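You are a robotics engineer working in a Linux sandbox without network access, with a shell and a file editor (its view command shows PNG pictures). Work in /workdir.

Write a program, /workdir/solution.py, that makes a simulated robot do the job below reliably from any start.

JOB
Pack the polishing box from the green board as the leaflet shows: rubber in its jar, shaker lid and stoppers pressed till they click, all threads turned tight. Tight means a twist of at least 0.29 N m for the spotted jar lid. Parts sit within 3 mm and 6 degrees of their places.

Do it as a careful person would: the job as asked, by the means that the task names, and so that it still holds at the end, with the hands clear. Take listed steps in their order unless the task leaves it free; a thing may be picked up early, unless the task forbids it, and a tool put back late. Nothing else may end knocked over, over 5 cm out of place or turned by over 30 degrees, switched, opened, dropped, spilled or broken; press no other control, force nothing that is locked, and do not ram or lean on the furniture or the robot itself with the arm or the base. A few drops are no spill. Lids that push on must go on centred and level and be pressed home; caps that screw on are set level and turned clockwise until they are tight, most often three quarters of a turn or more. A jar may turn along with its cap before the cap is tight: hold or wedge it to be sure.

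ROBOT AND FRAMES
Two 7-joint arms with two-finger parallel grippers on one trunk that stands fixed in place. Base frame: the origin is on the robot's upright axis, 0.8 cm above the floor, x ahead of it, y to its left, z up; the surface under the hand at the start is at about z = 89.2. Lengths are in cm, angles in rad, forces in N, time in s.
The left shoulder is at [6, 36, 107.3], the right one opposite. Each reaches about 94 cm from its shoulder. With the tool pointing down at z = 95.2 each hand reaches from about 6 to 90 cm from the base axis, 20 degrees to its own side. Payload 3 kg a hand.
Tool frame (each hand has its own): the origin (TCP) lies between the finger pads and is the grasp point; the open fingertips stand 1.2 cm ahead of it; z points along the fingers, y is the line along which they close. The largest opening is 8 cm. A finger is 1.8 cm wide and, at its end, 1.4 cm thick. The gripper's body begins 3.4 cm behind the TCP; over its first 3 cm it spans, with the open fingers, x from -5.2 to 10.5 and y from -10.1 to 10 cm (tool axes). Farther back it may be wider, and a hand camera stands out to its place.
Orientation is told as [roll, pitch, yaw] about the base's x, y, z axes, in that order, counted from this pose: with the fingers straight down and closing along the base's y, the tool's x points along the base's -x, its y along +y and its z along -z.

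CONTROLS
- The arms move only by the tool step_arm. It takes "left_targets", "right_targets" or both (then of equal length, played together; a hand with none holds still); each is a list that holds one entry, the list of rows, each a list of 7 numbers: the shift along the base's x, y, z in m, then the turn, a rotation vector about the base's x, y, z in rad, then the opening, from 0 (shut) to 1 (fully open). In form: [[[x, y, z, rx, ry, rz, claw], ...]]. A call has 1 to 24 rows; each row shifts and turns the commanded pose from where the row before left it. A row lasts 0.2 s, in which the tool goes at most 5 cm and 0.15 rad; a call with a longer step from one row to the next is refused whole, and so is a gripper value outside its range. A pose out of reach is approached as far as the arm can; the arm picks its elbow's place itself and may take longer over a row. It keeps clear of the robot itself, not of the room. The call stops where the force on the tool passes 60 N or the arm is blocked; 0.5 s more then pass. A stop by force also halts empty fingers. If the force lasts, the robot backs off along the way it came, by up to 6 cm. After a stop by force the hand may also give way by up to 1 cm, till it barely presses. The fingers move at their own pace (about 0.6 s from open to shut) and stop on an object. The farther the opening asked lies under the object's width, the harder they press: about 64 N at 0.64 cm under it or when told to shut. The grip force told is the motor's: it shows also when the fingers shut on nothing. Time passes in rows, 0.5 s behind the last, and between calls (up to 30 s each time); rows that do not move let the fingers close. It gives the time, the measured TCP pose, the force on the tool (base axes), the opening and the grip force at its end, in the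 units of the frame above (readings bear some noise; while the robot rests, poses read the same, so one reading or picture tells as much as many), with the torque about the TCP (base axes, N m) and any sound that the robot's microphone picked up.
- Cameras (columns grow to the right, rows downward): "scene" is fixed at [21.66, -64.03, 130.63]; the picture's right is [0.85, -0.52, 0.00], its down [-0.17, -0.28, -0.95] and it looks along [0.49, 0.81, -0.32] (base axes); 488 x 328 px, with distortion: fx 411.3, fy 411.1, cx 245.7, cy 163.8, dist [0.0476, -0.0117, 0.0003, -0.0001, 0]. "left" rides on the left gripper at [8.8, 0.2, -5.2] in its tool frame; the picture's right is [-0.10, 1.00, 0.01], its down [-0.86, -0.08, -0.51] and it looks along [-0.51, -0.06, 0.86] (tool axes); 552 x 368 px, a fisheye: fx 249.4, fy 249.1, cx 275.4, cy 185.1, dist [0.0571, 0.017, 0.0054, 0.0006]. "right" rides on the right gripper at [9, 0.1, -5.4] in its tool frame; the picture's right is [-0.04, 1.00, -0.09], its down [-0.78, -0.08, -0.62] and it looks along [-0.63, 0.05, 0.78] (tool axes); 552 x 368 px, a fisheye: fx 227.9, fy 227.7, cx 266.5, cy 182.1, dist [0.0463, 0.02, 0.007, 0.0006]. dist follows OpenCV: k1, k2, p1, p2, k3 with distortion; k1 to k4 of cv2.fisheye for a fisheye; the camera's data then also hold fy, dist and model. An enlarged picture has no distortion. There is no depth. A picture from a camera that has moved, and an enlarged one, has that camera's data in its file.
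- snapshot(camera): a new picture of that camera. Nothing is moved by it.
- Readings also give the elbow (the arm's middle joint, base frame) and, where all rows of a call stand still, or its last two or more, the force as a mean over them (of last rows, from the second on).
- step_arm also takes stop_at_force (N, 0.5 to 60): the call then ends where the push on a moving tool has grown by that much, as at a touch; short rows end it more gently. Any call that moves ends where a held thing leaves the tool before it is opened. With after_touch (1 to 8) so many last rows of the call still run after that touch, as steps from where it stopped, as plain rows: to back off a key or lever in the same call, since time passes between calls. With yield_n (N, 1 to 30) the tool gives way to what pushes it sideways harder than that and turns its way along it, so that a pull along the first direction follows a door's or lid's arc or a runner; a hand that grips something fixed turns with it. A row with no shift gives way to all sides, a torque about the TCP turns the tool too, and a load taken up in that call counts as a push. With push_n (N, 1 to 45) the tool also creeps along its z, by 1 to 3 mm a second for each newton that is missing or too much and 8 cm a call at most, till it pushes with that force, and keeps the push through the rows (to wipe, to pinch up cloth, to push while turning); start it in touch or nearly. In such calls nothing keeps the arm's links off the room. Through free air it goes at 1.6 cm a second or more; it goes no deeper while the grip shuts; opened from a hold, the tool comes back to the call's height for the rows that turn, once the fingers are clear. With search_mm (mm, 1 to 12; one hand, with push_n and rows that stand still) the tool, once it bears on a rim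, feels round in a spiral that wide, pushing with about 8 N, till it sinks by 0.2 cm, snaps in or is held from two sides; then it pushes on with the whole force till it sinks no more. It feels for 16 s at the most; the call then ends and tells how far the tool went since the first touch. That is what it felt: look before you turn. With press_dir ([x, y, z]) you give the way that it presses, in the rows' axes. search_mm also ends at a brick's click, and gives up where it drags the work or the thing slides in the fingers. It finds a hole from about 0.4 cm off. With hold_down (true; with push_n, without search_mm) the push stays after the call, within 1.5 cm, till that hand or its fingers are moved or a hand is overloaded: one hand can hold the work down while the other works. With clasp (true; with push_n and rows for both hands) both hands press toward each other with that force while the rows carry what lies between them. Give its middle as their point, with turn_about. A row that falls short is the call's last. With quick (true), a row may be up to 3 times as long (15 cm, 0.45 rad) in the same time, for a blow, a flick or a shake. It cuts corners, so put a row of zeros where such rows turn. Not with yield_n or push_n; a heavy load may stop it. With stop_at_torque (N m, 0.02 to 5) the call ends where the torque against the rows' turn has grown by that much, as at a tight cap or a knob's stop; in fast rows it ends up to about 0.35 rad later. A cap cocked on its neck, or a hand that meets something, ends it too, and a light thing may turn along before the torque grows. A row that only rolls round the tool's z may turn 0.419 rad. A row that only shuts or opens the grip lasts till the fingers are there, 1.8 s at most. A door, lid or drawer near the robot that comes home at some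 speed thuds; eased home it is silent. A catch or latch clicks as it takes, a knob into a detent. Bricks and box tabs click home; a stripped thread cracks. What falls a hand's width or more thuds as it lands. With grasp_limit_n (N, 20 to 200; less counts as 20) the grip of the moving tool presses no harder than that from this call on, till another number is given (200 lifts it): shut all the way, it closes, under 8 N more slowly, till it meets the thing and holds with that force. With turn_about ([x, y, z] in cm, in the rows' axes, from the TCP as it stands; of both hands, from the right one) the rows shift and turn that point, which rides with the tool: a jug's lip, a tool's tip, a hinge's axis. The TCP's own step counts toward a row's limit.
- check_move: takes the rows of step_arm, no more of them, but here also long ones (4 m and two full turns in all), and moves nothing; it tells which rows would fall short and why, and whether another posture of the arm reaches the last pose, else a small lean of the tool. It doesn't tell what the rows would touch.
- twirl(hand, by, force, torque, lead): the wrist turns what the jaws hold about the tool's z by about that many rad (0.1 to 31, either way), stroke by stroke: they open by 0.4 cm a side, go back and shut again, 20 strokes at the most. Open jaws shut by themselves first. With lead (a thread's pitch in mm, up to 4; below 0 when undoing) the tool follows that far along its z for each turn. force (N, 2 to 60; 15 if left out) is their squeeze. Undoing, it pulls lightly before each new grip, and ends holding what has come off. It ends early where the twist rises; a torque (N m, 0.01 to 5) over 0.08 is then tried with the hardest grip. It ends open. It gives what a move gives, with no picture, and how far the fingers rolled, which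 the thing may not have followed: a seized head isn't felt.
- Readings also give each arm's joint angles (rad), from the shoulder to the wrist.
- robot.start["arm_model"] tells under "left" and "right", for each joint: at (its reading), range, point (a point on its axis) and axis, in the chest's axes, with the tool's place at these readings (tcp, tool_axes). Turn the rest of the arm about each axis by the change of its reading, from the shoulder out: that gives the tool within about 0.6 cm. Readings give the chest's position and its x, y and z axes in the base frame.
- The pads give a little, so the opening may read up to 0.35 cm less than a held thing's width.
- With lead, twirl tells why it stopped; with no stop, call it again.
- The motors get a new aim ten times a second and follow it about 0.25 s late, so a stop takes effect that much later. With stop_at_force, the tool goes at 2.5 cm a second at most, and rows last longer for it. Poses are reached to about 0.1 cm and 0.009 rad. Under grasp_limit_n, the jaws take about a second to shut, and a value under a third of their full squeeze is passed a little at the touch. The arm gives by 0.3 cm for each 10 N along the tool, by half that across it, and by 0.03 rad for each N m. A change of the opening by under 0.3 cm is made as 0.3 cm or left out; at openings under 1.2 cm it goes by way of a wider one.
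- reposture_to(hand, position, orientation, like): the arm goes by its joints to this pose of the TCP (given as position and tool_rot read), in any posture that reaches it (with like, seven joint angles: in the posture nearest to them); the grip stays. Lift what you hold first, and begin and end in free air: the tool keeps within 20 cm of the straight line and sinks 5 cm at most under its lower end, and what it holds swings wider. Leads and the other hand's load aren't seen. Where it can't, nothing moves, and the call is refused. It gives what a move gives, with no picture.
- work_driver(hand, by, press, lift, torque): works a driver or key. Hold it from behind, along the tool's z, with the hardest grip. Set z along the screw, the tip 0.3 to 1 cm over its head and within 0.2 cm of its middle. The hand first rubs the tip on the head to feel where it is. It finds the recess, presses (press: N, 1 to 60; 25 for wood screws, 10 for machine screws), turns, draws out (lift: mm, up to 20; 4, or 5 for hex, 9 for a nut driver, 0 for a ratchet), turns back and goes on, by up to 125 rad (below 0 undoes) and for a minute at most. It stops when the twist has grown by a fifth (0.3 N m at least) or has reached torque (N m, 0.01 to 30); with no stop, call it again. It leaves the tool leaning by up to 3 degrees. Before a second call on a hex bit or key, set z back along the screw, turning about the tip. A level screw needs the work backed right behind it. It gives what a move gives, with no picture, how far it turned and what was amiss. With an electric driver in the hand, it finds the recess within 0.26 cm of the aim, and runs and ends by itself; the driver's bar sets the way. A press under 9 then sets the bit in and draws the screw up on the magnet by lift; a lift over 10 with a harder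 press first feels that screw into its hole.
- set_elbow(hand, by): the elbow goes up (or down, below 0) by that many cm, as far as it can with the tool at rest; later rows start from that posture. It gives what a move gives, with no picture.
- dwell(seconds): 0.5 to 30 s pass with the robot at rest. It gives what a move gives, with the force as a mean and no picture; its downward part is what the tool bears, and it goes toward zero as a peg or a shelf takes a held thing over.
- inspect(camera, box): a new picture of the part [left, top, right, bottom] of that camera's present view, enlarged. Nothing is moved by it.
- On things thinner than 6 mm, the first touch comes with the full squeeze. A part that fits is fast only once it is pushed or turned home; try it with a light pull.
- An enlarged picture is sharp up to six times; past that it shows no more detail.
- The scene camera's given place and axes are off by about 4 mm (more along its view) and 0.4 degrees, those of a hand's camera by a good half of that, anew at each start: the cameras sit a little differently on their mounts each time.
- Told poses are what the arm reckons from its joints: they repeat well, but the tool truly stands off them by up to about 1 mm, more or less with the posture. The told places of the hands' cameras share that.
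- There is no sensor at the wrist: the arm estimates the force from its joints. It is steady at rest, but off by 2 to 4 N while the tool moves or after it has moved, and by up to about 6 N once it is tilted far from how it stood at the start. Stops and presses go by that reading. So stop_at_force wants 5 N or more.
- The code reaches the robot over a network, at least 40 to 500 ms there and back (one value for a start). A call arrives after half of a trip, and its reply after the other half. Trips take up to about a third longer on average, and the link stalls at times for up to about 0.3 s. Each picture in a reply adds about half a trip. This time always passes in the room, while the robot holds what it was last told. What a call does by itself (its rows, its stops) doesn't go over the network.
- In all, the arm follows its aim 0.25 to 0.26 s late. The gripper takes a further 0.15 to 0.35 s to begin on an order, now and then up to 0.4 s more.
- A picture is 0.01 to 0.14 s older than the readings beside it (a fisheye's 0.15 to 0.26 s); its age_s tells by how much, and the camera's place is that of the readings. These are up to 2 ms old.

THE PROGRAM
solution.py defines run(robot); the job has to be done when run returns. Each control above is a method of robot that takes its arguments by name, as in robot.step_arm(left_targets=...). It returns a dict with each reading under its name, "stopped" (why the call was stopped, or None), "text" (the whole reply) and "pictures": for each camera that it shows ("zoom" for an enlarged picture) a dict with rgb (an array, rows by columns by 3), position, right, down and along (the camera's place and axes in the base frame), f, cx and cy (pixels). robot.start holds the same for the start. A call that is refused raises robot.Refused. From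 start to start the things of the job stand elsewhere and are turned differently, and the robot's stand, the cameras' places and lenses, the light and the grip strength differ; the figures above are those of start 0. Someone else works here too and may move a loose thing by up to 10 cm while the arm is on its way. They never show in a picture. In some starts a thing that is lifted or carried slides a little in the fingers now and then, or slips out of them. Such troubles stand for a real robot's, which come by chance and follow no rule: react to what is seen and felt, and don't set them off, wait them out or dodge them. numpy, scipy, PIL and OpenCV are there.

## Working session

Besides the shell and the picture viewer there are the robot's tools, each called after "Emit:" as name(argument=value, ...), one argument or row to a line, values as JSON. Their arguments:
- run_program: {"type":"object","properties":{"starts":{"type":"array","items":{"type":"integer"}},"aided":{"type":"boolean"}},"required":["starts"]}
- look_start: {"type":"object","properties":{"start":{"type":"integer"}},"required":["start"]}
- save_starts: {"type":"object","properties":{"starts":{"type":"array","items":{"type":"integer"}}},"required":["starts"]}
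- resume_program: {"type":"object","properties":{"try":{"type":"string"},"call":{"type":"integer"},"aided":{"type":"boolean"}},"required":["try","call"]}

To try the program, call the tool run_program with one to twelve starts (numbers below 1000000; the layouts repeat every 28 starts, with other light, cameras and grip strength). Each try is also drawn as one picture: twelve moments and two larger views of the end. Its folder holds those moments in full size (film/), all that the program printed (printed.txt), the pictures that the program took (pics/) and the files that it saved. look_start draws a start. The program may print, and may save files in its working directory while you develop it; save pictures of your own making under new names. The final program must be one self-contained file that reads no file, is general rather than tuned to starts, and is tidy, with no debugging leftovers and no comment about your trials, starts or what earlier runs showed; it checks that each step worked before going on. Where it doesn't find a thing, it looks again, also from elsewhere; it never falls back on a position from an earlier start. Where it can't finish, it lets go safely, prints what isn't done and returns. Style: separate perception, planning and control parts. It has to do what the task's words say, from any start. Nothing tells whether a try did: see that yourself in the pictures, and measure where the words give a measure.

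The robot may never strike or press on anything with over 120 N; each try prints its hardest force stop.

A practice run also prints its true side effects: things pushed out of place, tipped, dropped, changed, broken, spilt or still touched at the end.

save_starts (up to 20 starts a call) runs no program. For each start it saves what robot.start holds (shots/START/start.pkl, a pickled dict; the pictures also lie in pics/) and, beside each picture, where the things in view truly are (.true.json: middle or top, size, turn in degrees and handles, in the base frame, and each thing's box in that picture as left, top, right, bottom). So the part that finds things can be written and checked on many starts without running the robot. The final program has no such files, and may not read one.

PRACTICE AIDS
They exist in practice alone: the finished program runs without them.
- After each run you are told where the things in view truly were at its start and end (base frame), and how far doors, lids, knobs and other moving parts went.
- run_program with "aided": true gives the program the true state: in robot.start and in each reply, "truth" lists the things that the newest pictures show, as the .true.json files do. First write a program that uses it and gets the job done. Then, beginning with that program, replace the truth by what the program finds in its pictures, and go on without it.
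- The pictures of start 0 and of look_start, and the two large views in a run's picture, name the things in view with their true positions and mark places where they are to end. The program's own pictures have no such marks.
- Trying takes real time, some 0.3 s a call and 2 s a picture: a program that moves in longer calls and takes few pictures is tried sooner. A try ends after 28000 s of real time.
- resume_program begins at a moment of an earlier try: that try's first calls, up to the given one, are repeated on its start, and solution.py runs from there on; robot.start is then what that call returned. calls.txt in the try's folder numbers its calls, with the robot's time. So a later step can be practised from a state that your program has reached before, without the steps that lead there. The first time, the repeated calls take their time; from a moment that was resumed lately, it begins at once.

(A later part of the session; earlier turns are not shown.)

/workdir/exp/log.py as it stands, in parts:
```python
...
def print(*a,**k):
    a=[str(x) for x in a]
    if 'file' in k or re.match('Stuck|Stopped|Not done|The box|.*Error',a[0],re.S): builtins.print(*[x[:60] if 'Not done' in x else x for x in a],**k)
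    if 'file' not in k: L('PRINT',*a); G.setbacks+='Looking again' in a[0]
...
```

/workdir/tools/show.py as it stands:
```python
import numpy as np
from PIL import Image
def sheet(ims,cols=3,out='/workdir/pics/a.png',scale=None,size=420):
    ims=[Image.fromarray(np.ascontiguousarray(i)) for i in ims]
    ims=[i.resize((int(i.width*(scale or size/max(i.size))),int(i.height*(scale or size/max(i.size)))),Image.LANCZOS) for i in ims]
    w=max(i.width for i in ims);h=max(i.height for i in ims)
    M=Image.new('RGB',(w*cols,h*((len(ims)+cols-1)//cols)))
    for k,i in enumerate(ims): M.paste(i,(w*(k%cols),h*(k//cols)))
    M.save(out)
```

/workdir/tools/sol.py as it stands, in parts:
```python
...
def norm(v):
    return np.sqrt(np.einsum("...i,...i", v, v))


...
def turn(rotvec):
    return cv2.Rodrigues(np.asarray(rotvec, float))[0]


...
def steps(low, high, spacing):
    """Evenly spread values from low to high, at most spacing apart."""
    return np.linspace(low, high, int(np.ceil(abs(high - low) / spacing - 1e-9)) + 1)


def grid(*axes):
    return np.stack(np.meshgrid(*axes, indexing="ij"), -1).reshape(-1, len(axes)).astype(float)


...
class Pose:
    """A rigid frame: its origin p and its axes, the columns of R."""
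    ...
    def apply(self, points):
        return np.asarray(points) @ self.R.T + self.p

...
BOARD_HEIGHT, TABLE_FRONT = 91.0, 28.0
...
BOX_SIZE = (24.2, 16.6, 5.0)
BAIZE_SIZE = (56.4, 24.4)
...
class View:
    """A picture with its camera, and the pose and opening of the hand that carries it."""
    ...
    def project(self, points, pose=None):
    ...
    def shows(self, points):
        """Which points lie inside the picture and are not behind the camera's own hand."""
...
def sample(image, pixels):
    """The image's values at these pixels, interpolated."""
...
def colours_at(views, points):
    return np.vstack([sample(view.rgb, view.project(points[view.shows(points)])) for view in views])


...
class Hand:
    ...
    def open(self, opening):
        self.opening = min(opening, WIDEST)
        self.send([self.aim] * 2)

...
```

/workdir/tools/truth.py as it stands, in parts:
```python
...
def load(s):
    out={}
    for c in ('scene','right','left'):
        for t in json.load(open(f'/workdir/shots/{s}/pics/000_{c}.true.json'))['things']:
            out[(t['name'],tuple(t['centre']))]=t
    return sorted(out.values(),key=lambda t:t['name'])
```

```bash
cd /workdir && ls && cat src/35_box.py && cat src/72_lookout.py | head -150
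```

```text
bak
exp
pics
py
runs
shots
solution.py
src
start0
tools

def pocket_edges(names, spacing):
    return joined(POCKETS[name].edge(DECK, spacing) for name in names)


def find_baize(views, height):
    """The rough pose of the green board in wide pictures, or None."""
    cells = grid(np.arange(10, 130), np.arange(-90, 90), [height])
    votes = []
    for view in views:
        red, green, blue = np.log(cv2.GaussianBlur(view.rgb, (0, 0), 1).astype(np.float32) + 8).transpose(2, 0, 1)
        greenness = np.clip((green - 0.6 * red - 0.4 * blue - 0.08) / 0.08, 0, 1) * (green > red) * (green > blue)
        votes.append(sample(greenness, view.project(cells)) * view.shows(cells))
    votes = np.sqrt(np.mean(votes, 0)).reshape(120, 180).astype(np.float32)
    best, found = 0.25, None
    for yaw in np.radians(np.arange(-180, 0, 2)):
        local = abs(grid(np.arange(-36, 37), np.arange(-36, 37), [0]) @ turn(yaw * Z))[:, :2]
        baize = (local < np.array(BAIZE_SIZE) / 2).all(1)
        free = baize & (local > np.array(BOX_SIZE[:2]) / 2).any(1)
        border = ~baize & (local < np.array(BAIZE_SIZE) / 2 + 4).all(1)
        match = cv2.filter2D(votes, -1, (free / free.sum() - border / free.sum()).reshape(73, 73))
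        if match.max() > best:
            best, found = match.max(), Pose(cells[match.argmax()], turn(yaw * Z))
    return found


def board_edges(spacing):
    return joined([area.edge(area.height, spacing) for area in RACKS]
                  + [hole.edge(hole.rim, spacing) for hole in RACK_HOLES]
                  + [area.edge(0, 3 * spacing) for area in (BOARD, BAIZE)])


def search_drawing(guess, points, tangents, view, shifts, yaws):
    """Of these shifts and turns of a set of edges, the pose at which the view shows them best."""
    poses = [guess.turned(turn(yaw * Z)) for yaw in np.radians(yaws)]
    votes = np.array([edge_votes(view, pose.apply(points), tangents @ pose.R.T, shifts, 0.3) for pose in poses])
    which, shift = np.unravel_index(votes.argmax(), votes.shape)
    return poses[which].shifted(shifts[shift])


def find_box(view, guess):
    """The empty box's pose from its pockets in one picture, searched near the guess, or None."""
    sight = guess.apply(DECK * Z) - view.pose.p
    places = grid(steps(-5, 5, 0.4), steps(-5, 5, 0.4), [0])
    shifts = np.vstack([places + rise * sight / sight[2] for rise in (-2, -0.7, 0.7, 2)])
    box = search_drawing(guess, *pocket_edges(POCKETS, 1.2), view, shifts, np.r_[-12:13:2, 168:193:2])
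    box, match = fit_drawing(box, *pocket_edges(POCKETS, 0.3), [view], (10, 10, 8, 6, 4, 3, 2), 5.0)
    return box if match > 0.5 else None


def fit_drawing(pose, points, tangents, views, reaches, rise, hidden=None):
    """Fits place and heading of a level set of edges, whose height may be off by about rise.

    Gives the pose and the share of the edges that were found.
    """
    start, match = pose, 0.0
    stiffness = np.array([0.01, 0.01, (3 / rise) ** 2, 1.0])
    seen = [view.shows(pose.apply(points)) for view in views]
    if hidden:
        seen = [shown & ~hidden(pose.apply(points), view.pose.p) for view, shown in zip(views, seen)]
    if np.sum(seen) < 25:
        return pose, match
    for reach in reaches:
        rows, misfits, weights = [], [], []
        for view, shown in zip(views, seen):
            placed = pose.apply(points[shown])
            slopes, misfit, weight = edge_equations(view, placed, tangents[shown] @ pose.R.T, reach)
            rows.append(np.c_[slopes, np.cross(placed - pose.p, slopes)[:, 2]])
            misfits.append(misfit)
            weights.append(weight)
        rows, misfits, weights = np.vstack(rows), np.concatenate(misfits), np.concatenate(weights)
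        change = np.linalg.solve(rows.T * weights @ rows + np.diag(stiffness),
                                 rows.T @ (weights * misfits) + stiffness * np.r_[start.p - pose.p, 0])
        pose, match = pose.turned(turn(change[3] * Z)).shifted(change[:3]), weights.mean()
    return pose, match


def box_edges(scene, spacing):
    """The box's rim and those of its empty pockets."""
    empty = set(POCKETS) - {step.kind.name for step in scene.done}
    return joined([WALLS.edge(WALLS.height, 2.5 * spacing), INSET.edge(INSET.rim, 2.5 * spacing)]
                  + [POCKETS[name].edge(DECK, spacing) for name in sorted(empty)])


def fit_frame(scene, guess, edges, view):
    """The pose of box or board, with these edges, within a few mm of the guess; and the match."""
    return fit_drawing(guess, *edges, [view], 1.2 + np.geomspace(0.4, 0.06, 6) * view.scale, 0.005, scene.hides)


def track_frame(scene, last, edges, view):
    """The pose of box or board, which may have been pushed some way since it was last seen; or None."""
    seen = ~scene.hides(last.apply(edges[0]), view.pose.p)
    shifts = grid(steps(-4, 4, 0.25), steps(-4, 4, 0.25), [0])
    guess = search_drawing(last, *(values[seen][::3] for values in edges), view, shifts, np.arange(-8, 9))
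    pose, match = max((fit_frame(scene, start, edges, view) for start in (last, guess)), key=lambda fit: fit[1])
    return pose if match > 0.45 else None


def find_leaflet(views, guess):
    """The pose of the leaflet, searched near the guess, or None."""
    points, tangents = polygon_points(LEAFLET.corners, 0.5)
    shifts = grid(steps(-8, 8, 0.4), steps(-4, 4, 0.4), [0]) @ guess.R.T
    poses = [guess.turned(turn(yaw * Z)) for yaw in np.radians(np.arange(-10, 11, 2))]
    votes = np.zeros((len(poses), len(shifts)))
    for (k, pose), view in itertools.product(enumerate(poses), views):
        rim = points[view.shows(pose.apply(points))][::3]
        sides = (pose.apply(rim + step * unit(rim)) + shifts[:, None] for step in (-0.5, 0.5))
        inner, outer = (sample(view.smooth[..., 0], view.project(side)) for side in sides)
        votes[k] += np.log((inner + 10) / (outer + 10)).clip(0, 0.8).sum(1)
    which, shift = np.unravel_index(votes.argmax(), votes.shape)
    pose, match = fit_drawing(poses[which].shifted(shifts[shift]), points, tangents, views, (6, 4, 3, 3), 0.1)
    return pose if match > 0.25 else None


def colours_at(views, points):
    return np.vstack([sample(view.rgb, view.project(points[view.shows(points)])) for view in views])


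def white_balance(views, leaflet):
    """The gains for a camera's colours that give the leaflet's paper the tint at which the paints are told."""
    sheet = grid(steps(-1, 1, 0.02), steps(-1, 1, 0.03))[:, [0, 1, 1]] * LEAFLET.half
    colours = colours_at(views, leaflet.apply(sheet))
    if len(colours) < 200:
        return np.ones(3)
    paper = np.median(colours[colours.min(1) >= np.percentile(colours.min(1), 60)], 0) + 1
    return (PAPER * paper.mean() / paper).clip(0.8, 1.25)


def exposure(views, board):
    """How many times too bright a camera shows the baize, if that is beyond what the paints allow for; else 1."""
    places = grid(steps(-27, 27, 0.5), steps(-11, 11, 0.5), [0])
    ratio = np.median(colours_at(views, board.apply(places[abs(places[:, 0]) > 15])).mean(1)) / BAIZE_BRIGHTNESS
    return 1.0 if 0.67 < ratio < 1.4 else ratio


def calibrate(views, box):
    """Finds how a hand's camera truly sits, from its views of the box, whose height is known.

    Gives the camera's offset from its told pose, and the box's pose.
    """
    points, tangents = pocket_edges(POCKETS, 0.25)
    sightings = []
    for view in views:
        pose, match = fit_drawing(box, points, tangents, [view], (22, 22, 16, 12, 8, 6, 4, 3, 2), 5.0)
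        if match > 0.5:
            seen = view.shows(pose.apply(points))
            sightings.append((view, points[seen], *view.snap(pose.apply(points[seen]), tangents[seen] @ pose.R.T, 2)))

    def unpack(x):
        return Pose(x[:3], turn(x[3:6])), box.turned(turn(x[8] * Z)).shifted([x[6], x[7], 0])

    def misfits(x):
        offset, pose = unpack(x)
        pixels = [clear * np.sum((view.project(pose.apply(local), view.told * offset) - found) * across, -1)
                  for view, local, found, across, clear in sightings]
        return np.concatenate(pixels + [x / spread])

    spread = np.array([0.3, 0.3, 0.3, 0.006, 0.006, 0.006, 2, 2, 0.1])
    return unpack(optimize.least_squares(misfits, np.zeros(9), x_scale=spread, loss="soft_l1").x)



class Lookout:
    """Carries the cameras about and keeps the scene up to date."""

    OUTSKIRTS = [(-26, 2), (26, -2), (0, -16), (36, -20), (-36, -16), (38, 18), (-34, 20), (0, 4)]

    def __init__(self, body, scene):
        self.body, self.scene = body, scene

    def survey(self, pictures):
        """Finds the box, how the cameras sit and what lies about."""
        first = self.spot_box([View(picture) for picture in pictures.values()])
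        self.feel_deck(first)
        self.take_stock([self.adjust_camera(name) for name in sorted(HANDS, key=lambda name: name != first.name)])

    def survey_again(self):
        self.follow_box()
        self.take_stock([self.view_side(name) for name in HANDS])

    def take_stock(self, areas):
        """Finds the leaflet, the loose parts and all other things afresh, from views of these areas."""
        scene, views, doubtful = self.scene, sum(areas, []), []
        scene.leaflet = find_leaflet(views, scene.leaflet) or scene.leaflet
        for part in scene.loose:
            part.pose = None
        for part in scene.loose:
            score, pose = Finder(scene, part, views).search()
            part.pose = pose if score > FAINT else None
            doubtful += [part] * bool(score < SURE)
        for part in doubtful:
            self.locate(part)
        scene.clutter = np.vstack([find_clutter(scene, views) for views in areas])

    def spot_box(self, wide):
        """Finds the box roughly, from other places too if need be; gives the hand that saw it."""
        for name, across in ((None, 0), ("right", -10), ("left", 10), ("right", -40), ("left", 40)):
            if name:
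                hand = self.body.choose(name)
                hand.go(sum(self.body.way(hand, Pose([50, across, 130], DOWN)), []), rest=2)
                wide.append(hand.wide_picture())
            guess = find_baize(wide, BOARD_HEIGHT)
            if guess:
                self.scene.place_box(guess)
                hand = self.body.choose(self.body.nearest(guess.p))
                box = find_box(self.view_box(hand, -0.2, 33), guess)
                if box:
                    self.scene.place_box(box)
                    return hand
        raise Setback("the box was not found")

    def feel_deck(self, hand):
        """Finds the box's height by touching its deck."""
        box = self.scene.box
        spot = box.apply([-2 * hand.model.side, 0, DECK + TIP + 2])
        hover = Pose(spot, tool_axes(0 * Z, heading_of(spot - hand.model.shoulder)))
        hand.go(sum(self.body.way(hand, hover), []), rest=1)
        if hand.feel(-4 * Z, 1.2, 2, 2.8) < 0.3:
            raise Setback("the deck of the box was not felt")
        self.scene.place_box(Pose([*box.p[:2], hand.pose.p[2] - TIP - DECK], box.R))

    def adjust_camera(self, name):
        """Finds how this hand's camera sits and how it tints things; gives its views of its side of the board."""
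        hand = self.body.choose(name)
        of_box = [self.view_box(hand, *angle) for angle in ((1.1, 33), (-0.2, 26), (-1.5, 30), (-2.8, 34))]
        views = self.view_side(name)
        hand.lens_offset, box = calibrate(of_box + views, self.scene.box)
        self.scene.place_box(box)
        hand.gains = white_balance(of_box + views, self.scene.leaflet) / exposure(of_box + views, self.scene.board)
        for view in views:
            view.pose, view.gains = view.told * hand.lens_offset, hand.gains
        return views

    def view_side(self, name):
        side = self.body.arms[name].side
        return self.view_area(self.scene.board.apply([-26 * side, 2 * side, 0]), name)

    def view_box(self, hand, spin, distance):
        middle = self.scene.box.apply(DECK * Z)
        heading = heading_of(middle - hand.model.shoulder)
        axes = tool_axes(-0.15 * level(heading + np.pi / 2), heading + hand.model.side * spin)
        return self.body.look(hand, middle, 14, distance, axes @ GAZE, axes)

    def follow_box(self):
        """Finds box, board and leaflet anew after they may have been pushed."""
        scene, hand = self.scene, self.body.working
        for spin in (-0.2, 1.1, -1.5):
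            box = track_frame(scene, scene.box, box_edges(scene, 0.15), self.view_box(hand, spin, 33))
            wide = hand.picture(scene.board.p, 34)
            board = track_frame(scene, scene.board, board_edges(0.15), wide)
            if box and board:
                scene.leaflet = find_leaflet([wide], scene.leaflet) or scene.leaflet
                return scene.shift(board, box)
        raise Setback("the box was lost from sight")

    def view_area(self, middle, name=None, radius=23, distance=42):
        """Three views of an area from different directions."""
        hand = self.body.choose(name or self.body.nearest(middle))
        sights = np.array([[0, 0, -1], [0.42, 0.25, -1], [-0.2, 0.5, -1]]) * [hand.model.side, 1, 1]
        return [self.body.look(hand, middle, radius, distance, self.scene.board.R @ sight) for sight in sights]

    def examine(self, part, place):
        """Looks for the part closely at this place; gives the best match and its pose."""
        return Finder(self.scene, part, self.view_area(place, None, 13, 30)).search()

    def sightings(self, part):
        """Close looks for the part: where it was last, round there, then all over the table."""
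        last = [] if part.pose is None else [np.r_[part.pose.p[:2], self.scene.ground(part.pose.p[None]) + 1]]
        yield from (self.examine(part, place) for place in last)
        for middle in last + [self.scene.board.apply([*place, 0]) for place in self.OUTSKIRTS]:
            score, pose = Finder(self.scene, part, self.view_area(middle)).search()
            if score > FAINT:
                yield self.examine(part, pose.p)

    def locate(self, part):
        """Finds the part anew: at the first sighting that is likely enough after its mishaps, else at the best one."""
        best = FAINT, None
        for sighting in self.sightings(part):
            best = max(best, sighting, key=lambda pair: pair[0])
            if best[0] > min(LIKELY + 0.07 * len(part.mishaps), SURE):
                break
        if best[1] is None:
            raise Setback(f"the {part.kind.name} was not found")
        self.scene.place_part(part, best[1])

    def confirm(self, part, depth):
        """Checks by eye that a part that was felt to go into its seat, by depth, is there; else finds where it is."""
        hand = self.body.working
        if Finder(self.scene, part, [hand.picture(part.pose.p, 8)], True).shows_down(depth):
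            return
        views = self.view_area(part.pose.p, hand.name, 13, 30)
        if not Finder(self.scene, part, views, True).shows_down(depth):
            score, pose = Finder(self.scene, part, views).search()
            part.pose = pose if score > LIKELY else part.pose

    def review(self):
        """Looks the box over; a part that has left its place counts as not packed."""
        scene = self.scene
        views = self.view_area(scene.box.apply(DECK * Z), self.body.working.name, 17, 36)
        covered = [RUBBER] + [step.host for step in scene.done]
        for part, step in [(part, part.packed) for part in scene.parts if part.packed and part.kind not in covered]:
            if not Finder(scene, part, views, True).shows_down(2 * step.depth, FAINT):
                part.packed = None
                self.locate(part)
                part.packed = step if scene.is_seated(step, part.pose) else None
```

```bash
cd /workdir && ls src && cat tools/ev.py && grep -n "white_balance" -r src && diff -r src bak/src18 && cmp solution.py bak/final_v4.py && echo same
```

```text
00_head.py
10_geometry.py
20_shapes.py
24_hand.py
25_kit.py
28_scene.py
30_view.py
35_box.py
40_parts.py
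45_clutter.py
50_arm.py
55_relief.py
58_plan.py
60_route.py
70_hand.py
72_lookout.py
74_handler.py
76_finish.py
78_job.py
import sys,pickle,glob,json,os
sys.path.insert(0,'/workdir/tools')
from sol import *
from show import sheet
from PIL import Image
cv2.setNumThreads(1); np.set_printoptions(precision=2,suppress=True,linewidth=200)
P=lambda x:x and Pose(*x)
ALLSTEPS=STEPS
def step_of(s,p): return min((x for x in STEPS if x.kind is p.kind),key=lambda x:norm((s.box*x.place).p-p.pose.p))
def events(d):
    f=open(f'/workdir/runs/{d}/events.pkl','rb'); out=[]
    while True:
        try: e=pickle.load(f); e['run']=d; out.append(e)
        except EOFError: break
    V=[e for e in out if e['kind']=='view']; F=sorted(glob.glob(f'/workdir/runs/{d}/pics/*_zoom.png'),key=lambda f:int(os.path.basename(f).split('_')[0]))
    for e,f in zip(V[::-1],F[::-1]): e['file']=f[:-4]
    return out
def runs(*pats): return [os.path.basename(d) for p in pats for d in sorted(glob.glob(f'/workdir/runs/{p}*')) if os.path.exists(d+'/events.pkl')]
def scene_of(e):
    s=Scene(); s.board=P(e.get('board',e['box'])); s.box,s.leaflet=P(e['box']),P(e['leaflet'])
    for p,(a,b) in zip(s.parts,e['parts']): p.pose=P(a); p.packed=step_of(s,p) if b else None
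    if 'clutter' in e: s.clutter=e['clutter'].astype(float)
    return s
def view_of(e):
    b=e['file']; d=json.load(open(b+'.json')); d=d.get('camera',d) if 'position' not in d else d
    d['rgb']=np.array(Image.open(b+'.png').convert('RGB')); v=View(d,e['hand'],P(e['tool']),e['opening']); v.scale=e['scale']; v.pose=v.told*P(e['hands'][e['hand']][2]); v.gains=e.get('gains',{}).get(e['hand'],v.gains); return v
def true_of(e,part,near=None):
    T=[t for n,t in e['truth'].items() if n.rstrip('012')==part.kind.name]
    return min(T,key=lambda t:norm((near if near is not None else part.pose.p)-t['centre']))
def draw(v,*items,gamma=.8):
    im=np.ascontiguousarray((255*(v.rgb/255.)**gamma).astype(np.uint8))
    for pts,c in items:
        for q in v.project(pts): cv2.circle(im,(int(q[0]*16),int(q[1]*16)),18,c,-1,cv2.LINE_AA,4)
    return im
def arms_of(d):
    st=pickle.load(open(f'/workdir/runs/{d}/start.pkl','rb')); return {h:ArmModel(st['arm_model'][h],np.array(st['chest position'])) for h in HANDS}
src/72_lookout.py:69:        hand.gains = white_balance(of_box + views, self.scene.leaflet) / exposure(of_box + views, self.scene.board)
src/35_box.py:119:def white_balance(views, leaflet):
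same
```

```bash
cd /workdir && ls shots | tr '\n' ' '; ls shots/202 shots/202/pics; python -c "
import json;d=json.load(open('shots/202/pics/000_scene.true.json'));print(type(d));print(json.dumps(d)[:2500])"; ls runs | tail -30; ls runs/$(ls runs | tail -1); sed -n 1,80p src/25_kit.py; cat src/30_view.py
```

```text
0 1 10 100000 1012 11 12 13 14 15 16 17 18 181 19 190 199 2 20 202 21 22 23 24 25 26 27 28 29 3 32 4 40 5 500 501 502 503 504 505 506 507 508 509 510 511 512 513 514 515 516 517 518 56 6 60 7 8 9 shots/202:
pics
start.pkl

shots/202/pics:
000_left.json
000_left.png
000_left.true.json
000_right.json
000_right.png
000_right.true.json
000_scene.json
000_scene.png
000_scene.true.json
<class 'dict'>
{"time_s": 0.0, "things": [{"name": "stone polish bottle", "centre": [81.8, -8.7, 96.5], "size": [4.6, 4.6, 9.8], "yaw": 169.0, "tilt": 0, "foot_top_z": [91.6, 101.4], "box": [226, 137, 243, 165]}, {"name": "stone spirit bottle", "centre": [75.7, -16.7, 96.5], "size": [4.0, 4.0, 9.8], "yaw": -85.0, "tilt": 0, "foot_top_z": [91.6, 101.4], "box": [263, 133, 274, 170]}, {"name": "stone oil bottle", "centre": [75.1, -10.2, 96.5], "size": [3.4, 3.4, 9.8], "yaw": -111.0, "tilt": 0, "foot_top_z": [91.6, 101.4], "box": [253, 140, 265, 171]}, {"name": "small rubber jar", "centre": [88.5, 23.1, 95.0], "size": [5.8, 5.8, 6.8], "yaw": -93.0, "tilt": 0, "foot_top_z": [91.6, 98.4], "box": [120, 181, 150, 217]}, {"name": "small polishing rubber", "centre": [76.2, 25.3, 94.3], "size": [3.6, 3.9, 5.5], "yaw": -169.0, "tilt": 0, "foot_top_z": [91.6, 97.1], "box": [164, 200, 183, 231]}, {"name": "pumice shaker", "centre": [70.5, 30.8, 93.8], "size": [3.5, 3.5, 4.4], "yaw": -128.0, "tilt": 0, "foot_top_z": [91.6, 96.0], "box": [171, 222, 191, 250]}, {"name": "short polish brush", "centre":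 [71.6, 36.0, 97.9], "size": [1.8, 1.8, 12.4], "yaw": 3.0, "tilt": 0, "foot_top_z": [91.7, 104.1], "box": [150, 193, 161, 247]}, {"name": "shellac stick", "centre": [66.7, -7.4, 92.2], "size": [1.3, 1.3, 6.0], "yaw": 143.0, "tilt": 90, "foot_top_z": [91.6, 92.9], "box": [280, 176, 293, 186]}, {"name": "small cork block", "centre": [70.6, -18.9, 93.8], "size": [6.6, 2.6, 4.4], "yaw": 150.0, "tilt": 0, "foot_top_z": [91.6, 96.0], "box": [277, 151, 298, 172]}, {"name": "cork stopper", "centre": [56.0, -13.7, 91.5], "size": [2.1, 2.1, 2.2], "yaw": 111.0, "tilt": 0, "foot_top_z": [90.4, 92.6], "box": [327, 179, 335, 188]}, {"name": "cork stopper", "centre": [59.2, 4.1, 91.5], "size": [2.1, 2.1, 2.2], "yaw": -172.0, "tilt": 0, "foot_top_z": [90.4, 92.6], "box": [288, 200, 297, 212]}, {"name": "cork stopper", "centre": [60.4, -18.9, 91.5], "size": [2.1, 2.1, 2.2], "yaw": -121.0, "tilt": 0, "foot_top_z": [90.4, 92.6], "box": [317, 170, 325, 177]}, {"name": "spotted jar lid", "centre": [83.1, 34.3, 92.3], "size": [5.6, 5.6, 1.4], "yaw": -145.0, "tilt": 0, "foot_top_z": [91.6, 93.0], "box": [101, 226, 133, 247]}, {"name": "shaker lid", "centre": [83.7, 46.9, 90.9], "size": [3.7, 3.7, 1.1], "yaw": -127.0, "tilt": 0, "foot_top_z": [90.4, 91.5], "box": [49, 266, 73, 284]}, {"name": "fitted polishing box", "centre": [75.1, 9.3, 94.1], "size": [24.2, 16.6, 5.0], "yaw": -102.0, "tilt": 0, "foot_top_z": [91.
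056_start196
056_start197
056_start198
056_start199
058_start199
059_start190
060_start106
060_start120
060_start133
060_start170
060_start172
060_start190
060_start199
060_start99
061_start106
061_start172
061_start190
061_start199
062_start200
062_start201
062_start202
062_start203
062_start204
062_start205
062_start206
062_start207
062_start208
062_start209
062_start210
062_start211
calls.txt
film
film.png
pics
printed.txt
solution.py


# The box and the board. Places are given in the box's frame: the origin lies under its
# middle on the board, x runs along the row of bottles toward the brush, y from the front
# to that row. The board's frame is the box's as it stands at first.

BOARD_HEIGHT, TABLE_FRONT = 91.0, 28.0
TABLE, DECK, CRUISE = -1.2, 4.6, 13.0
BOX_SIZE = (24.2, 16.6, 5.0)
BAIZE_SIZE = (56.4, 24.4)
LEAFLET = Easel(42.0, 15.1, 26.5, 19.3)


@dataclass(eq=False)
class Level:
    """A level circle (one size) or rectangle (two sizes) at some height, sunk below rim if a hole."""
    centre: tuple
    size: tuple
    height: float
    rim: float = DECK

    def covers(self, places):
        if len(self.size) == 1:
            return norm(places - self.centre) < self.size[0] / 2
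        return (abs(places - self.centre) < np.divide(self.size, 2)).all(-1)

    def edge(self, height, spacing):
        return loop_points(np.array([*self.centre, height]), self.size, spacing)


BOARD, BAIZE = Level((0.0, 0.2), (58.0, 26.0), 0.0, TABLE), Level((0.0, 0.2), BAIZE_SIZE, 0.0, 0.0)
RACKS = [Level((19.5, -8.8), (12.0, 3.2), 1.4, 0.0), Level((-25.5, -8.8), (3.6, 3.6), 2.6, 0.0)]
WALLS, INSET = Level((0.0, 0.0), BOX_SIZE[:2], BOX_SIZE[2], 0.0), Level((0.0, 0.0), (22.6, 15.0), DECK, BOX_SIZE[2])
TERRACES = [BOARD, BAIZE, *RACKS, WALLS, INSET]
RACK_HOLES = [*(Level((x, -8.8), (1.2,), 0.4, 1.4) for x in (15.5, 19.5, 23.5)),
              Level((-25.5, -8.8), (1.05,), 0.1, 2.6)]
POCKETS = {
    "polish bottle": Level((-7.8, 4.4), (4.76,), 1.2),
    "spirit bottle": Level((-0.5, 4.4), (4.16,), 1.2),
    "oil bottle": Level((6.2, 4.4), (3.56,), 1.2),
    "brush": Level((10.2, 4.8), (1.0,), 1.25),
    "shellac stick": Level((10.2, 0.4), (1.44, 1.44), 1.6),
    "jar": Level((-7.2, -3.8), (5.96,), 2.2),
    "shaker": Level((-0.3, -4.2), (3.66,), 2.6),
    "cork block": Level((7.2, -4.4), (6.76, 2.76), 2.4),
}
HOLES = [*RACK_HOLES, *POCKETS.values()]
OF_BOARD = {BOARD, BAIZE, *RACKS, *RACK_HOLES}


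# The loose parts. A part's own z points up when it is packed. Paints are ranges of hue
# (degrees), saturation and brightness, in a light that gives paper the tint PAPER and the
# baize the brightness BAIZE_BRIGHTNESS.

LINE = True
LENGTHWISE = Pose(R=turn(np.pi / 2 * X))
PAPER, BAIZE_BRIGHTNESS = np.array([1.03, 0.99, 0.98]), 85
PAINTS = {
    "amber": ((17, 38), (0.56, 1.0), (140, 255)),
    "black": ((0, 360), (0.0, 0.15), (15, 95)),
    "blue": ((205, 245), (0.45, 1.0), (50, 255)),
    "brass": ((20, 45), (0.5, 1.0), (35, 150)),
    "bristle": ((5, 38), (0.22, 0.48), (30, 85)),
    "brown": ((5, 26), (0.48, 0.8), (55, 185)),
    "cloth": ((-20, 40), (0.1, 0.5), (10, 56)),
    "cork": ((22, 40), (0.34, 0.55), (85, 240)),
    "cream": ((10, 80), (0.04, 0.3), (140, 255)),
    "frill": ((-10, 28), (0.22, 0.6), (70, 220)),
    "handle": ((5, 26), (0.6, 1.0), (55, 220)),
    "red": ((-32, 6), (0.45, 1.0), (70, 255)),
    "spotted": ((-32, 6), (0.35, 1.0), (70, 255)),
    "tin": ((0, 360), (0.0, 0.15), (62, 255)),
    "yellow": ((28, 56), (0.5, 1.0), (55, 255)),
}


@dataclass
class Grasp:
    """The tool's pose in a part's frame, the width between the pads and how poor the hold is."""
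    tool: Pose

# ======================================================================================
# Perception
# ======================================================================================

CHANNELS = np.array([[0.4, 0.4, 0.2], [1.2, -1.2, 0], [0, 1.2, -1.2]], np.float32)


class View:
    """A picture with its camera, and the pose and opening of the hand that carries it."""

    def __init__(self, picture, hand=None, tool=None, opening=0.0, distance=42.0):
        self.rgb = np.ascontiguousarray(picture["rgb"])
        self.told = Pose(picture["position"], np.c_[picture["right"], picture["down"], picture["along"]])
        self.pose, self.gains = self.told, np.ones(3)
        self.focal = np.array([picture["f"], picture.get("fy", picture["f"])])
        self.centre = np.array([picture["cx"], picture["cy"]])
        self.size = np.array(self.rgb.shape[1::-1])
        self.model, self.dist = picture.get("model"), picture.get("dist")
        self.hand, self.tool, self.opening, self.scale = hand, tool, opening, picture["f"] / distance
        self.smooth = cv2.GaussianBlur(self.rgb.astype(np.float32), (0, 0), 0.7) @ CHANNELS.T
        self.maps = {}

    def project(self, points, pose=None):
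        q = (pose or self.pose).local(points)
        if self.model == "fisheye":
            r = np.maximum(norm(q[..., :2]), 1e-9)
            angle = np.minimum(np.arctan2(r, q[..., 2]), 1.5)
            scale = angle * np.polyval([*self.dist[::-1], 1], angle ** 2) / r
        else:
            scale = 1 / np.maximum(q[..., 2], 0.1)
            if self.model:
                r2 = np.minimum((norm(q[..., :2]) * scale) ** 2, 2)
                scale = scale * (1 + self.dist[0] * r2 + self.dist[1] * r2 ** 2)
        return q[..., :2] * scale[..., None] * self.focal + self.centre

    def cast(self, pixels, heights):
        """The points at these heights that the pixels of an enlarged picture show."""
        rays = np.c_[(pixels - self.centre) / self.focal, np.ones(len(pixels))] @ self.pose.R.T
        return self.pose.p + rays * ((heights - self.pose.p[2]) / rays[:, 2])[:, None]

    def scale_at(self, point):
        """Pixels per cm at this point."""
        return self.focal[0] / max(self.pose.local(point)[2], 1.0)

    def frames(self, points):
        pixels = self.project(points)
        return ((pixels > 3) & (pixels < self.size - 4)).all(-1)

    def stencil(self, points, width):
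        """A mask of the pixels within about width cm of the points."""
        mask = np.zeros(self.rgb.shape[:2], np.uint8)
        columns, rows = np.round(self.project(points[self.frames(points)])).astype(int).T
        mask[rows, columns] = 1
        return cv2.dilate(mask, disc(width * self.scale + 0.5))

    def shows(self, points):
        """Which points lie inside the picture and are not behind the camera's own hand."""
        seen = self.frames(points)
        if self.tool is not None:
            low, high = np.array(finger_boxes(self.opening) + [PALM]).transpose(1, 0, 2)
            seen &= ~crosses_box(self.tool.local(points)[..., None, :], self.tool.local(self.pose.p),
                                 low - 0.12, high + 0.12).any(-1)
        return seen

    def snap(self, points, tangents, reach):
        """Looks across each edge point for the nearest clear edge within reach pixels.

        Gives the pixels found, the edges' normals in the picture and weights from 0 to 1.
        """
        pixels = self.project(points)
        along = unit(self.project(points + 0.01 * tangents) - pixels)
        across = along[:, ::-1] * [1, -1]
        offsets = np.arange(-np.ceil(reach) - 2, np.ceil(reach) + 2.1, 0.5)
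        spots = (pixels[:, None, None] + offsets[:, None, None] * across[:, None, None]
                 + np.arange(-3, 3.1, 1.5)[:, None] * along[:, None, None])
        profile = sample(self.smooth, spots).mean(2)
        contrast = norm(profile[:, 4:] - profile[:, :-4]) / (profile[..., 0].mean(1)[:, None] + 12)
        left, middle, right, offsets = contrast[:, :-2], contrast[:, 1:-1], contrast[:, 2:], offsets[3:-3]
        clear = middle ** 2 / (middle ** 2 + 0.07 ** 2) * ((middle >= left) & (middle > right))
        best = (clear * middle ** 0.2 * np.exp(-(offsets / reach) ** 2)).argmax(1)
        left, middle, right, clear = (a[np.arange(len(best)), best] for a in (left, middle, right, clear))
        fine = np.clip(0.25 * (left - right) / np.minimum(left - 2 * middle + right, -1e-6), -0.25, 0.25)
        return pixels + (offsets[best] + fine)[:, None] * across, across, clear


def sample(image, pixels):
    """The image's values at these pixels, interpolated."""
    count = pixels.size // 2
    padded = np.zeros((count // 256 + 1, 256, 2), np.float32)
    padded.reshape(-1, 2)[:count] = pixels.reshape(-1, 2)
    values = cv2.remap(image, padded, None, cv2.INTER_LINEAR, borderMode=cv2.BORDER_REPLICATE)
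    return values.reshape(-1, *image.shape[2:])[:count].reshape(*pixels.shape[:-1], *image.shape[2:])


def edge_map(view, slack):
    """For eight directions, how clear an edge runs within slack pixels of each pixel."""
    slack = int(np.clip(round(slack), 1, 16))
    if ("edges", slack) not in view.maps:
        image = cv2.GaussianBlur(view.smooth, (0, 0), 0.5 + 0.1 * slack)
        light = cv2.blur(image[..., 0], (9, 9)) + 12
        dx, dy = (cv2.Sobel(image, -1, *order, scale=0.25 + 0.012 * slack) for order in ((1, 0), (0, 1)))
        xx, yy, xy = (np.sum(a * b, -1) / light ** 2 for a, b in ((dx, dx), (dy, dy), (dx, dy)))
        layers = []
        for angle in np.arange(8) * np.pi / 4:
            aligned = np.maximum((xx - yy) * np.float32(np.cos(angle)) + 2 * xy * np.float32(np.sin(angle)), 0)
            layer = aligned ** 3 / ((xx + yy) ** 2 + 1e-12) / (xx + yy + 0.07 ** 2)
            widened = cv2.dilate((255 * layer).astype(np.uint8), disc(slack - 1))
            layers.append(cv2.GaussianBlur(widened, (0, 0), 0.5 * slack))
        view.maps["edges", slack] = np.stack(layers)
    return view.maps["edges", slack]


def edge_votes(view, points, tangents, shifts, slack):
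    """How well the edges show in the view for each shift of them, allowing slack cm."""
    layers = edge_map(view, slack * view.scale_at(points.mean(0)))
    along = view.project(points + 0.01 * tangents) - view.project(points)
    layer = np.round(heading_of(along) * 8 / np.pi + 4).astype(int) % 8
    pixels = np.round(view.project(points + shifts[:, None])).astype(int)
    inside = ((pixels >= 0) & (pixels < view.size)).all(-1)
    pixels = pixels * inside[..., None]
    return np.where(inside, layers[layer, pixels[..., 1], pixels[..., 0]], 70).mean(1) / 255


def edge_equations(view, points, tangents, reach):
    """For each edge point: how the picture's edge moves with the point, the misfit in pixels,
    and a weight that fades for faint and for distant edges."""
    found, across, clear = view.snap(points, tangents, reach)
    pixels = view.project(points)
    slopes = np.stack([np.sum((view.project(points + 0.01 * e) - pixels) * across, -1) / 0.01 for e in np.eye(3)], -1)
    misfit = np.sum((found - pixels) * across, -1)
    return slopes, misfit, clear / (1 + (2 * misfit / reach) ** 2) ** 2
```

```bash
cd /workdir && cat > exp/baize.py <<'EOF'
from ev import *
def load():
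    out={}
    for f in sorted(glob.glob('shots/*/start.pkl'))+sorted(glob.glob('runs/*/start.pkl')):
        d=os.path.dirname(f); n=int(os.path.basename(d).split('start')[-1])
        if n in out: continue
        try: st=pickle.load(open(f,'rb'))
        except Exception as e: print(f,e); continue
        if len(st.get('pictures',{}))<3: continue
        T=st.get('truth') or []
        if isinstance(T,dict): T=T.get('things',[])
        for j in glob.glob(d+'/pics/000_*.true.json'): T=list(T)+json.load(open(j))['things']
        T=[t for t in T if t['name']=='fitted polishing box']
        if T: out[n]=st['pictures'],T[0]
    return out
if __name__=='__main__':
    D=load(); print(len(D),sorted(D))
    rows=[]
    for n,(pics,t) in sorted(D.items()):
        box=Pose(np.array(t['centre'])-2.5*Z,turn(np.radians(t['yaw'])*Z))
        places = grid(steps(-27, 27, 0.5), steps(-11, 11, 0.5), [0]); pl=box.apply(places[abs(places[:, 0]) > 15])
        out=grid(steps(-34, 34, 0.5), steps(-18, 18, 0.5), [-1.2]); out=box.apply(out[(abs(out[:,0])>30)|(abs(out[:,1])>14)])
        for c,p in pics.items():
            v=View(p); a=colours_at([v],pl); b=colours_at([v],out)
            if len(a)<100 or len(b)<100: continue
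            a=np.median(a,0); b=np.median(b,0); m=np.median(v.rgb.reshape(-1,3),0)
            g=lambda x:np.log(x+8)@[-.6,1,-.4]
            rows.append((g(a),g(b),g(m),n,c,a,b))
    rows.sort(key=lambda r:r[0])
    for r in rows[:12]+rows[-8:]: print('%.2f %.2f %.2f'%r[:3],*r[3:])
    A=np.array([r[:3] for r in rows]); print(np.percentile(A[:,0]-A[:,1],[0,5,50,95,100]),np.percentile(A[:,0]-A[:,2],[0,5,50,95,100]),np.percentile(A[:,1]-A[:,2],[0,5,50,95,100]))
EOF
./py exp/baize.py
```

```text
141 [0, 1, 2, 3, 5, 6, 7, 8, 9, 10, 11, 12, 13, 14, 15, 16, 17, 18, 19, 20, 21, 22, 23, 24, 25, 26, 27, 28, 29, 32, 40, 41, 44, 56, 60, 84, 85, 86, 87, 88, 89, 90, 91, 92, 93, 94, 95, 96, 97, 98, 99, 100, 101, 102, 103, 104, 105, 106, 107, 108, 109, 110, 112, 113, 114, 115, 117, 118, 119, 120, 121, 122, 123, 124, 125, 126, 127, 128, 129, 130, 131, 132, 134, 135, 136, 137, 138, 139, 140, 141, 142, 143, 144, 145, 146, 147, 148, 149, 150, 151, 155, 156, 159, 163, 164, 165, 166, 167, 168, 169, 170, 171, 173, 174, 175, 176, 177, 181, 190, 199, 202, 500, 501, 502, 503, 504, 505, 506, 507, 508, 509, 510, 511, 512, 514, 515, 516, 517, 518, 1012, 100000]
-0.03 -0.17 -0.13 105 scene [87. 76. 67.] [73. 54. 56.]
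-0.03 -0.19 -0.15 517 scene [85. 70. 56.] [68. 46. 44.]
-0.02 -0.15 -0.11 32 scene [113.  94.  75.] [79. 62. 65.]
-0.00 -0.15 -0.16 510 left [78. 70. 60.] [80. 57. 52.]
0.00 -0.10 -0.05 501 scene [82. 73. 61.] [64. 53. 53.]
0.00 -0.16 -0.09 181 scene [95. 83. 67.] [82. 63. 67.]
0.01 -0.11 -0.08 138 scene [92. 83. 70.] [80. 65. 64.]
0.01 -0.17 -0.15 149 scene [94.  83.  66.5] [77. 57. 59.]
0.01 -0.18 -0.13 202 right [85. 77. 64.] [79. 54. 51.]
0.01 -0.16 -0.09 125 scene [96. 81. 60.] [80. 56. 51.]
0.01 -0.18 -0.15 95 left [65. 60. 51.] [68. 53. 61.]
0.02 -0.08 -0.05 515 scene [93. 84. 69.] [78.5 64.  59. ]
0.21 -0.06 0.07 117 left [80. 91. 62.] [62. 50. 43.]
0.21 -0.06 0.03 136 right [ 92. 115.  91.] [85. 75. 74.]
0.21 -0.05 0.12 163 right [ 75. 100.  86.] [69. 67. 74.]
0.21 -0.06 -0.01 87 scene [ 99. 125. 100.] [111.5 102.  105. ]
0.22 -0.07 0.01 3 left [71. 88. 67.] [73. 61. 56.]
0.22 -0.07 0.01 516 scene [65. 73. 47.] [59. 48. 43.]
0.24 -0.01 0.02 2 right [ 76. 103.  84.] [67. 64. 62.]
0.25 -0.06 0.01 24 left [ 81. 105.  78.] [75. 68. 69.]
[0.1  0.15 0.23 0.29 0.35] [0.05 0.09 0.16 0.22 0.27] [-0.2  -0.13 -0.07 -0.01  0.03]
```

```bash
cd /workdir && cat > exp/baize2.py <<'EOF'
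import sys; sys.path.insert(0,'exp')
from baize import *
cells = grid(np.arange(10, 130), np.arange(-90, 90), [BOARD_HEIGHT])
K=[]
for yaw in np.radians(np.arange(-180, 0, 2)):
    local = abs(grid(np.arange(-36, 37), np.arange(-36, 37), [0]) @ turn(yaw * Z))[:, :2]
    baize = (local < np.array(BAIZE_SIZE) / 2).all(1)
    free = baize & (local > np.array(BOX_SIZE[:2]) / 2).any(1)
    border = ~baize & (local < np.array(BAIZE_SIZE) / 2 + 4).all(1)
    K.append((yaw,(free / free.sum() - border / free.sum()).reshape(73, 73)))
def old(view):
    red, green, blue = np.log(cv2.GaussianBlur(view.rgb, (0, 0), 1).astype(np.float32) + 8).transpose(2, 0, 1)
    greenness = np.clip((green - 0.6 * red - 0.4 * blue - 0.08) / 0.08, 0, 1) * (green > red) * (green > blue)
    return sample(greenness, view.project(cells)) * view.shows(cells)
def mk(off,span,cellmed,gate):
    def new(view):
        L=np.log(cv2.GaussianBlur(view.rgb, (0, 0), 1).astype(np.float32) + 8)
        C=sample(L,view.project(cells)); seen=view.shows(cells)
        C=C-(np.median(C[seen],0) if cellmed else np.median(L,(0,1)))
        red,green,blue=C.T
        return np.clip((green - 0.6 * red - 0.4 * blue-off)/span,0,1)*seen*((green > red) * (green > blue) if gate else 1)
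    return new
def find(views,fn):
    votes = np.sqrt(np.mean([fn(v) for v in views], 0)).reshape(120, 180).astype(np.float32)
    M=np.array([cv2.filter2D(votes,-1,k) for _,k in K]); i,j=np.unravel_index(M.argmax(),(len(K),120*180))
    far=norm(cells[:,:2]-cells[j,:2])>45
    return M.max(),cells[j],K[i][0],M.reshape(len(K),-1)[:,far].max()
D=load()
V={'old':old,'pic.04':mk(.04,.08,0,0),'pic.04g':mk(.04,.08,0,1),'pic.06g':mk(.06,.08,0,1),'cell.06':mk(.06,.08,1,0),'cell.06g':mk(.06,.08,1,1),'cell.08g':mk(.08,.08,1,1),'cell.10g':mk(.10,.08,1,1)}
for name,fn in V.items():
    R=[]
    for n,(pics,t) in sorted(D.items()):
        s,p,yaw,rival=find([View(p) for p in pics.values()],fn)
        R.append((n,s,norm(p[:2]-t['centre'][:2]),abs((np.degrees(yaw)-t['yaw']+90)%180-90),rival))
    R=np.array(R)
    print(name,'score',np.percentile(R[:,1],[0,2,10,50]),'pos',np.percentile(R[:,2],[50,90,98,100]),'yaw',np.percentile(R[:,3],[50,90,98,100]),'rival',np.percentile(R[:,4],[50,100]),'worst',R[R[:,1].argsort()[:4],0],flush=True)
EOF
time ./py exp/baize2.py
```

```text
old score [0.19 0.31 0.37 0.47] pos [0.61 1.08 1.56 2.98] yaw [1. 1. 2. 2.] rival [0.12 0.31] worst [202.  13. 145.  21.]
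pic.04 score [0.5  0.52 0.54 0.61] pos [0.64 1.33 1.71 2.19] yaw [1. 1. 2. 2.] rival [0.25 0.39] worst [159. 515.  11. 143.]
pic.04g score [0.4  0.47 0.51 0.57] pos [0.64 1.14 1.55 1.73] yaw [1. 1. 2. 3.] rival [0.2  0.39] worst [143.   6. 145. 501.]
pic.06g score [0.39 0.45 0.5  0.56] pos [0.64 1.14 1.55 1.73] yaw [1. 1. 2. 2.] rival [0.17 0.37] worst [143.   6. 145. 501.]
cell.06 score [0.5  0.52 0.56 0.61] pos [0.64 1.26 1.68 1.82] yaw [1. 1. 2. 2.] rival [0.26 0.42] worst [175.  11. 515. 138.]
cell.06g score [0.48 0.5  0.53 0.58] pos [0.64 1.2  1.64 1.82] yaw [1. 1. 2. 3.] rival [0.23 0.42] worst [  6. 145. 165.  11.]
cell.08g score [0.47 0.5  0.52 0.58] pos [0.63 1.14 1.57 1.82] yaw [1. 1. 2. 2.] rival [0.19 0.37] worst [  6. 145.  11. 515.]
cell.10g score [0.43 0.47 0.5  0.56] pos [0.61 1.08 1.55 1.82] yaw [0. 1. 2. 2.] rival [0.16 0.36] worst [145.   6. 101.  11.]
real	3m18.469s
user	3m11.060s
sys	0m6.943s
```

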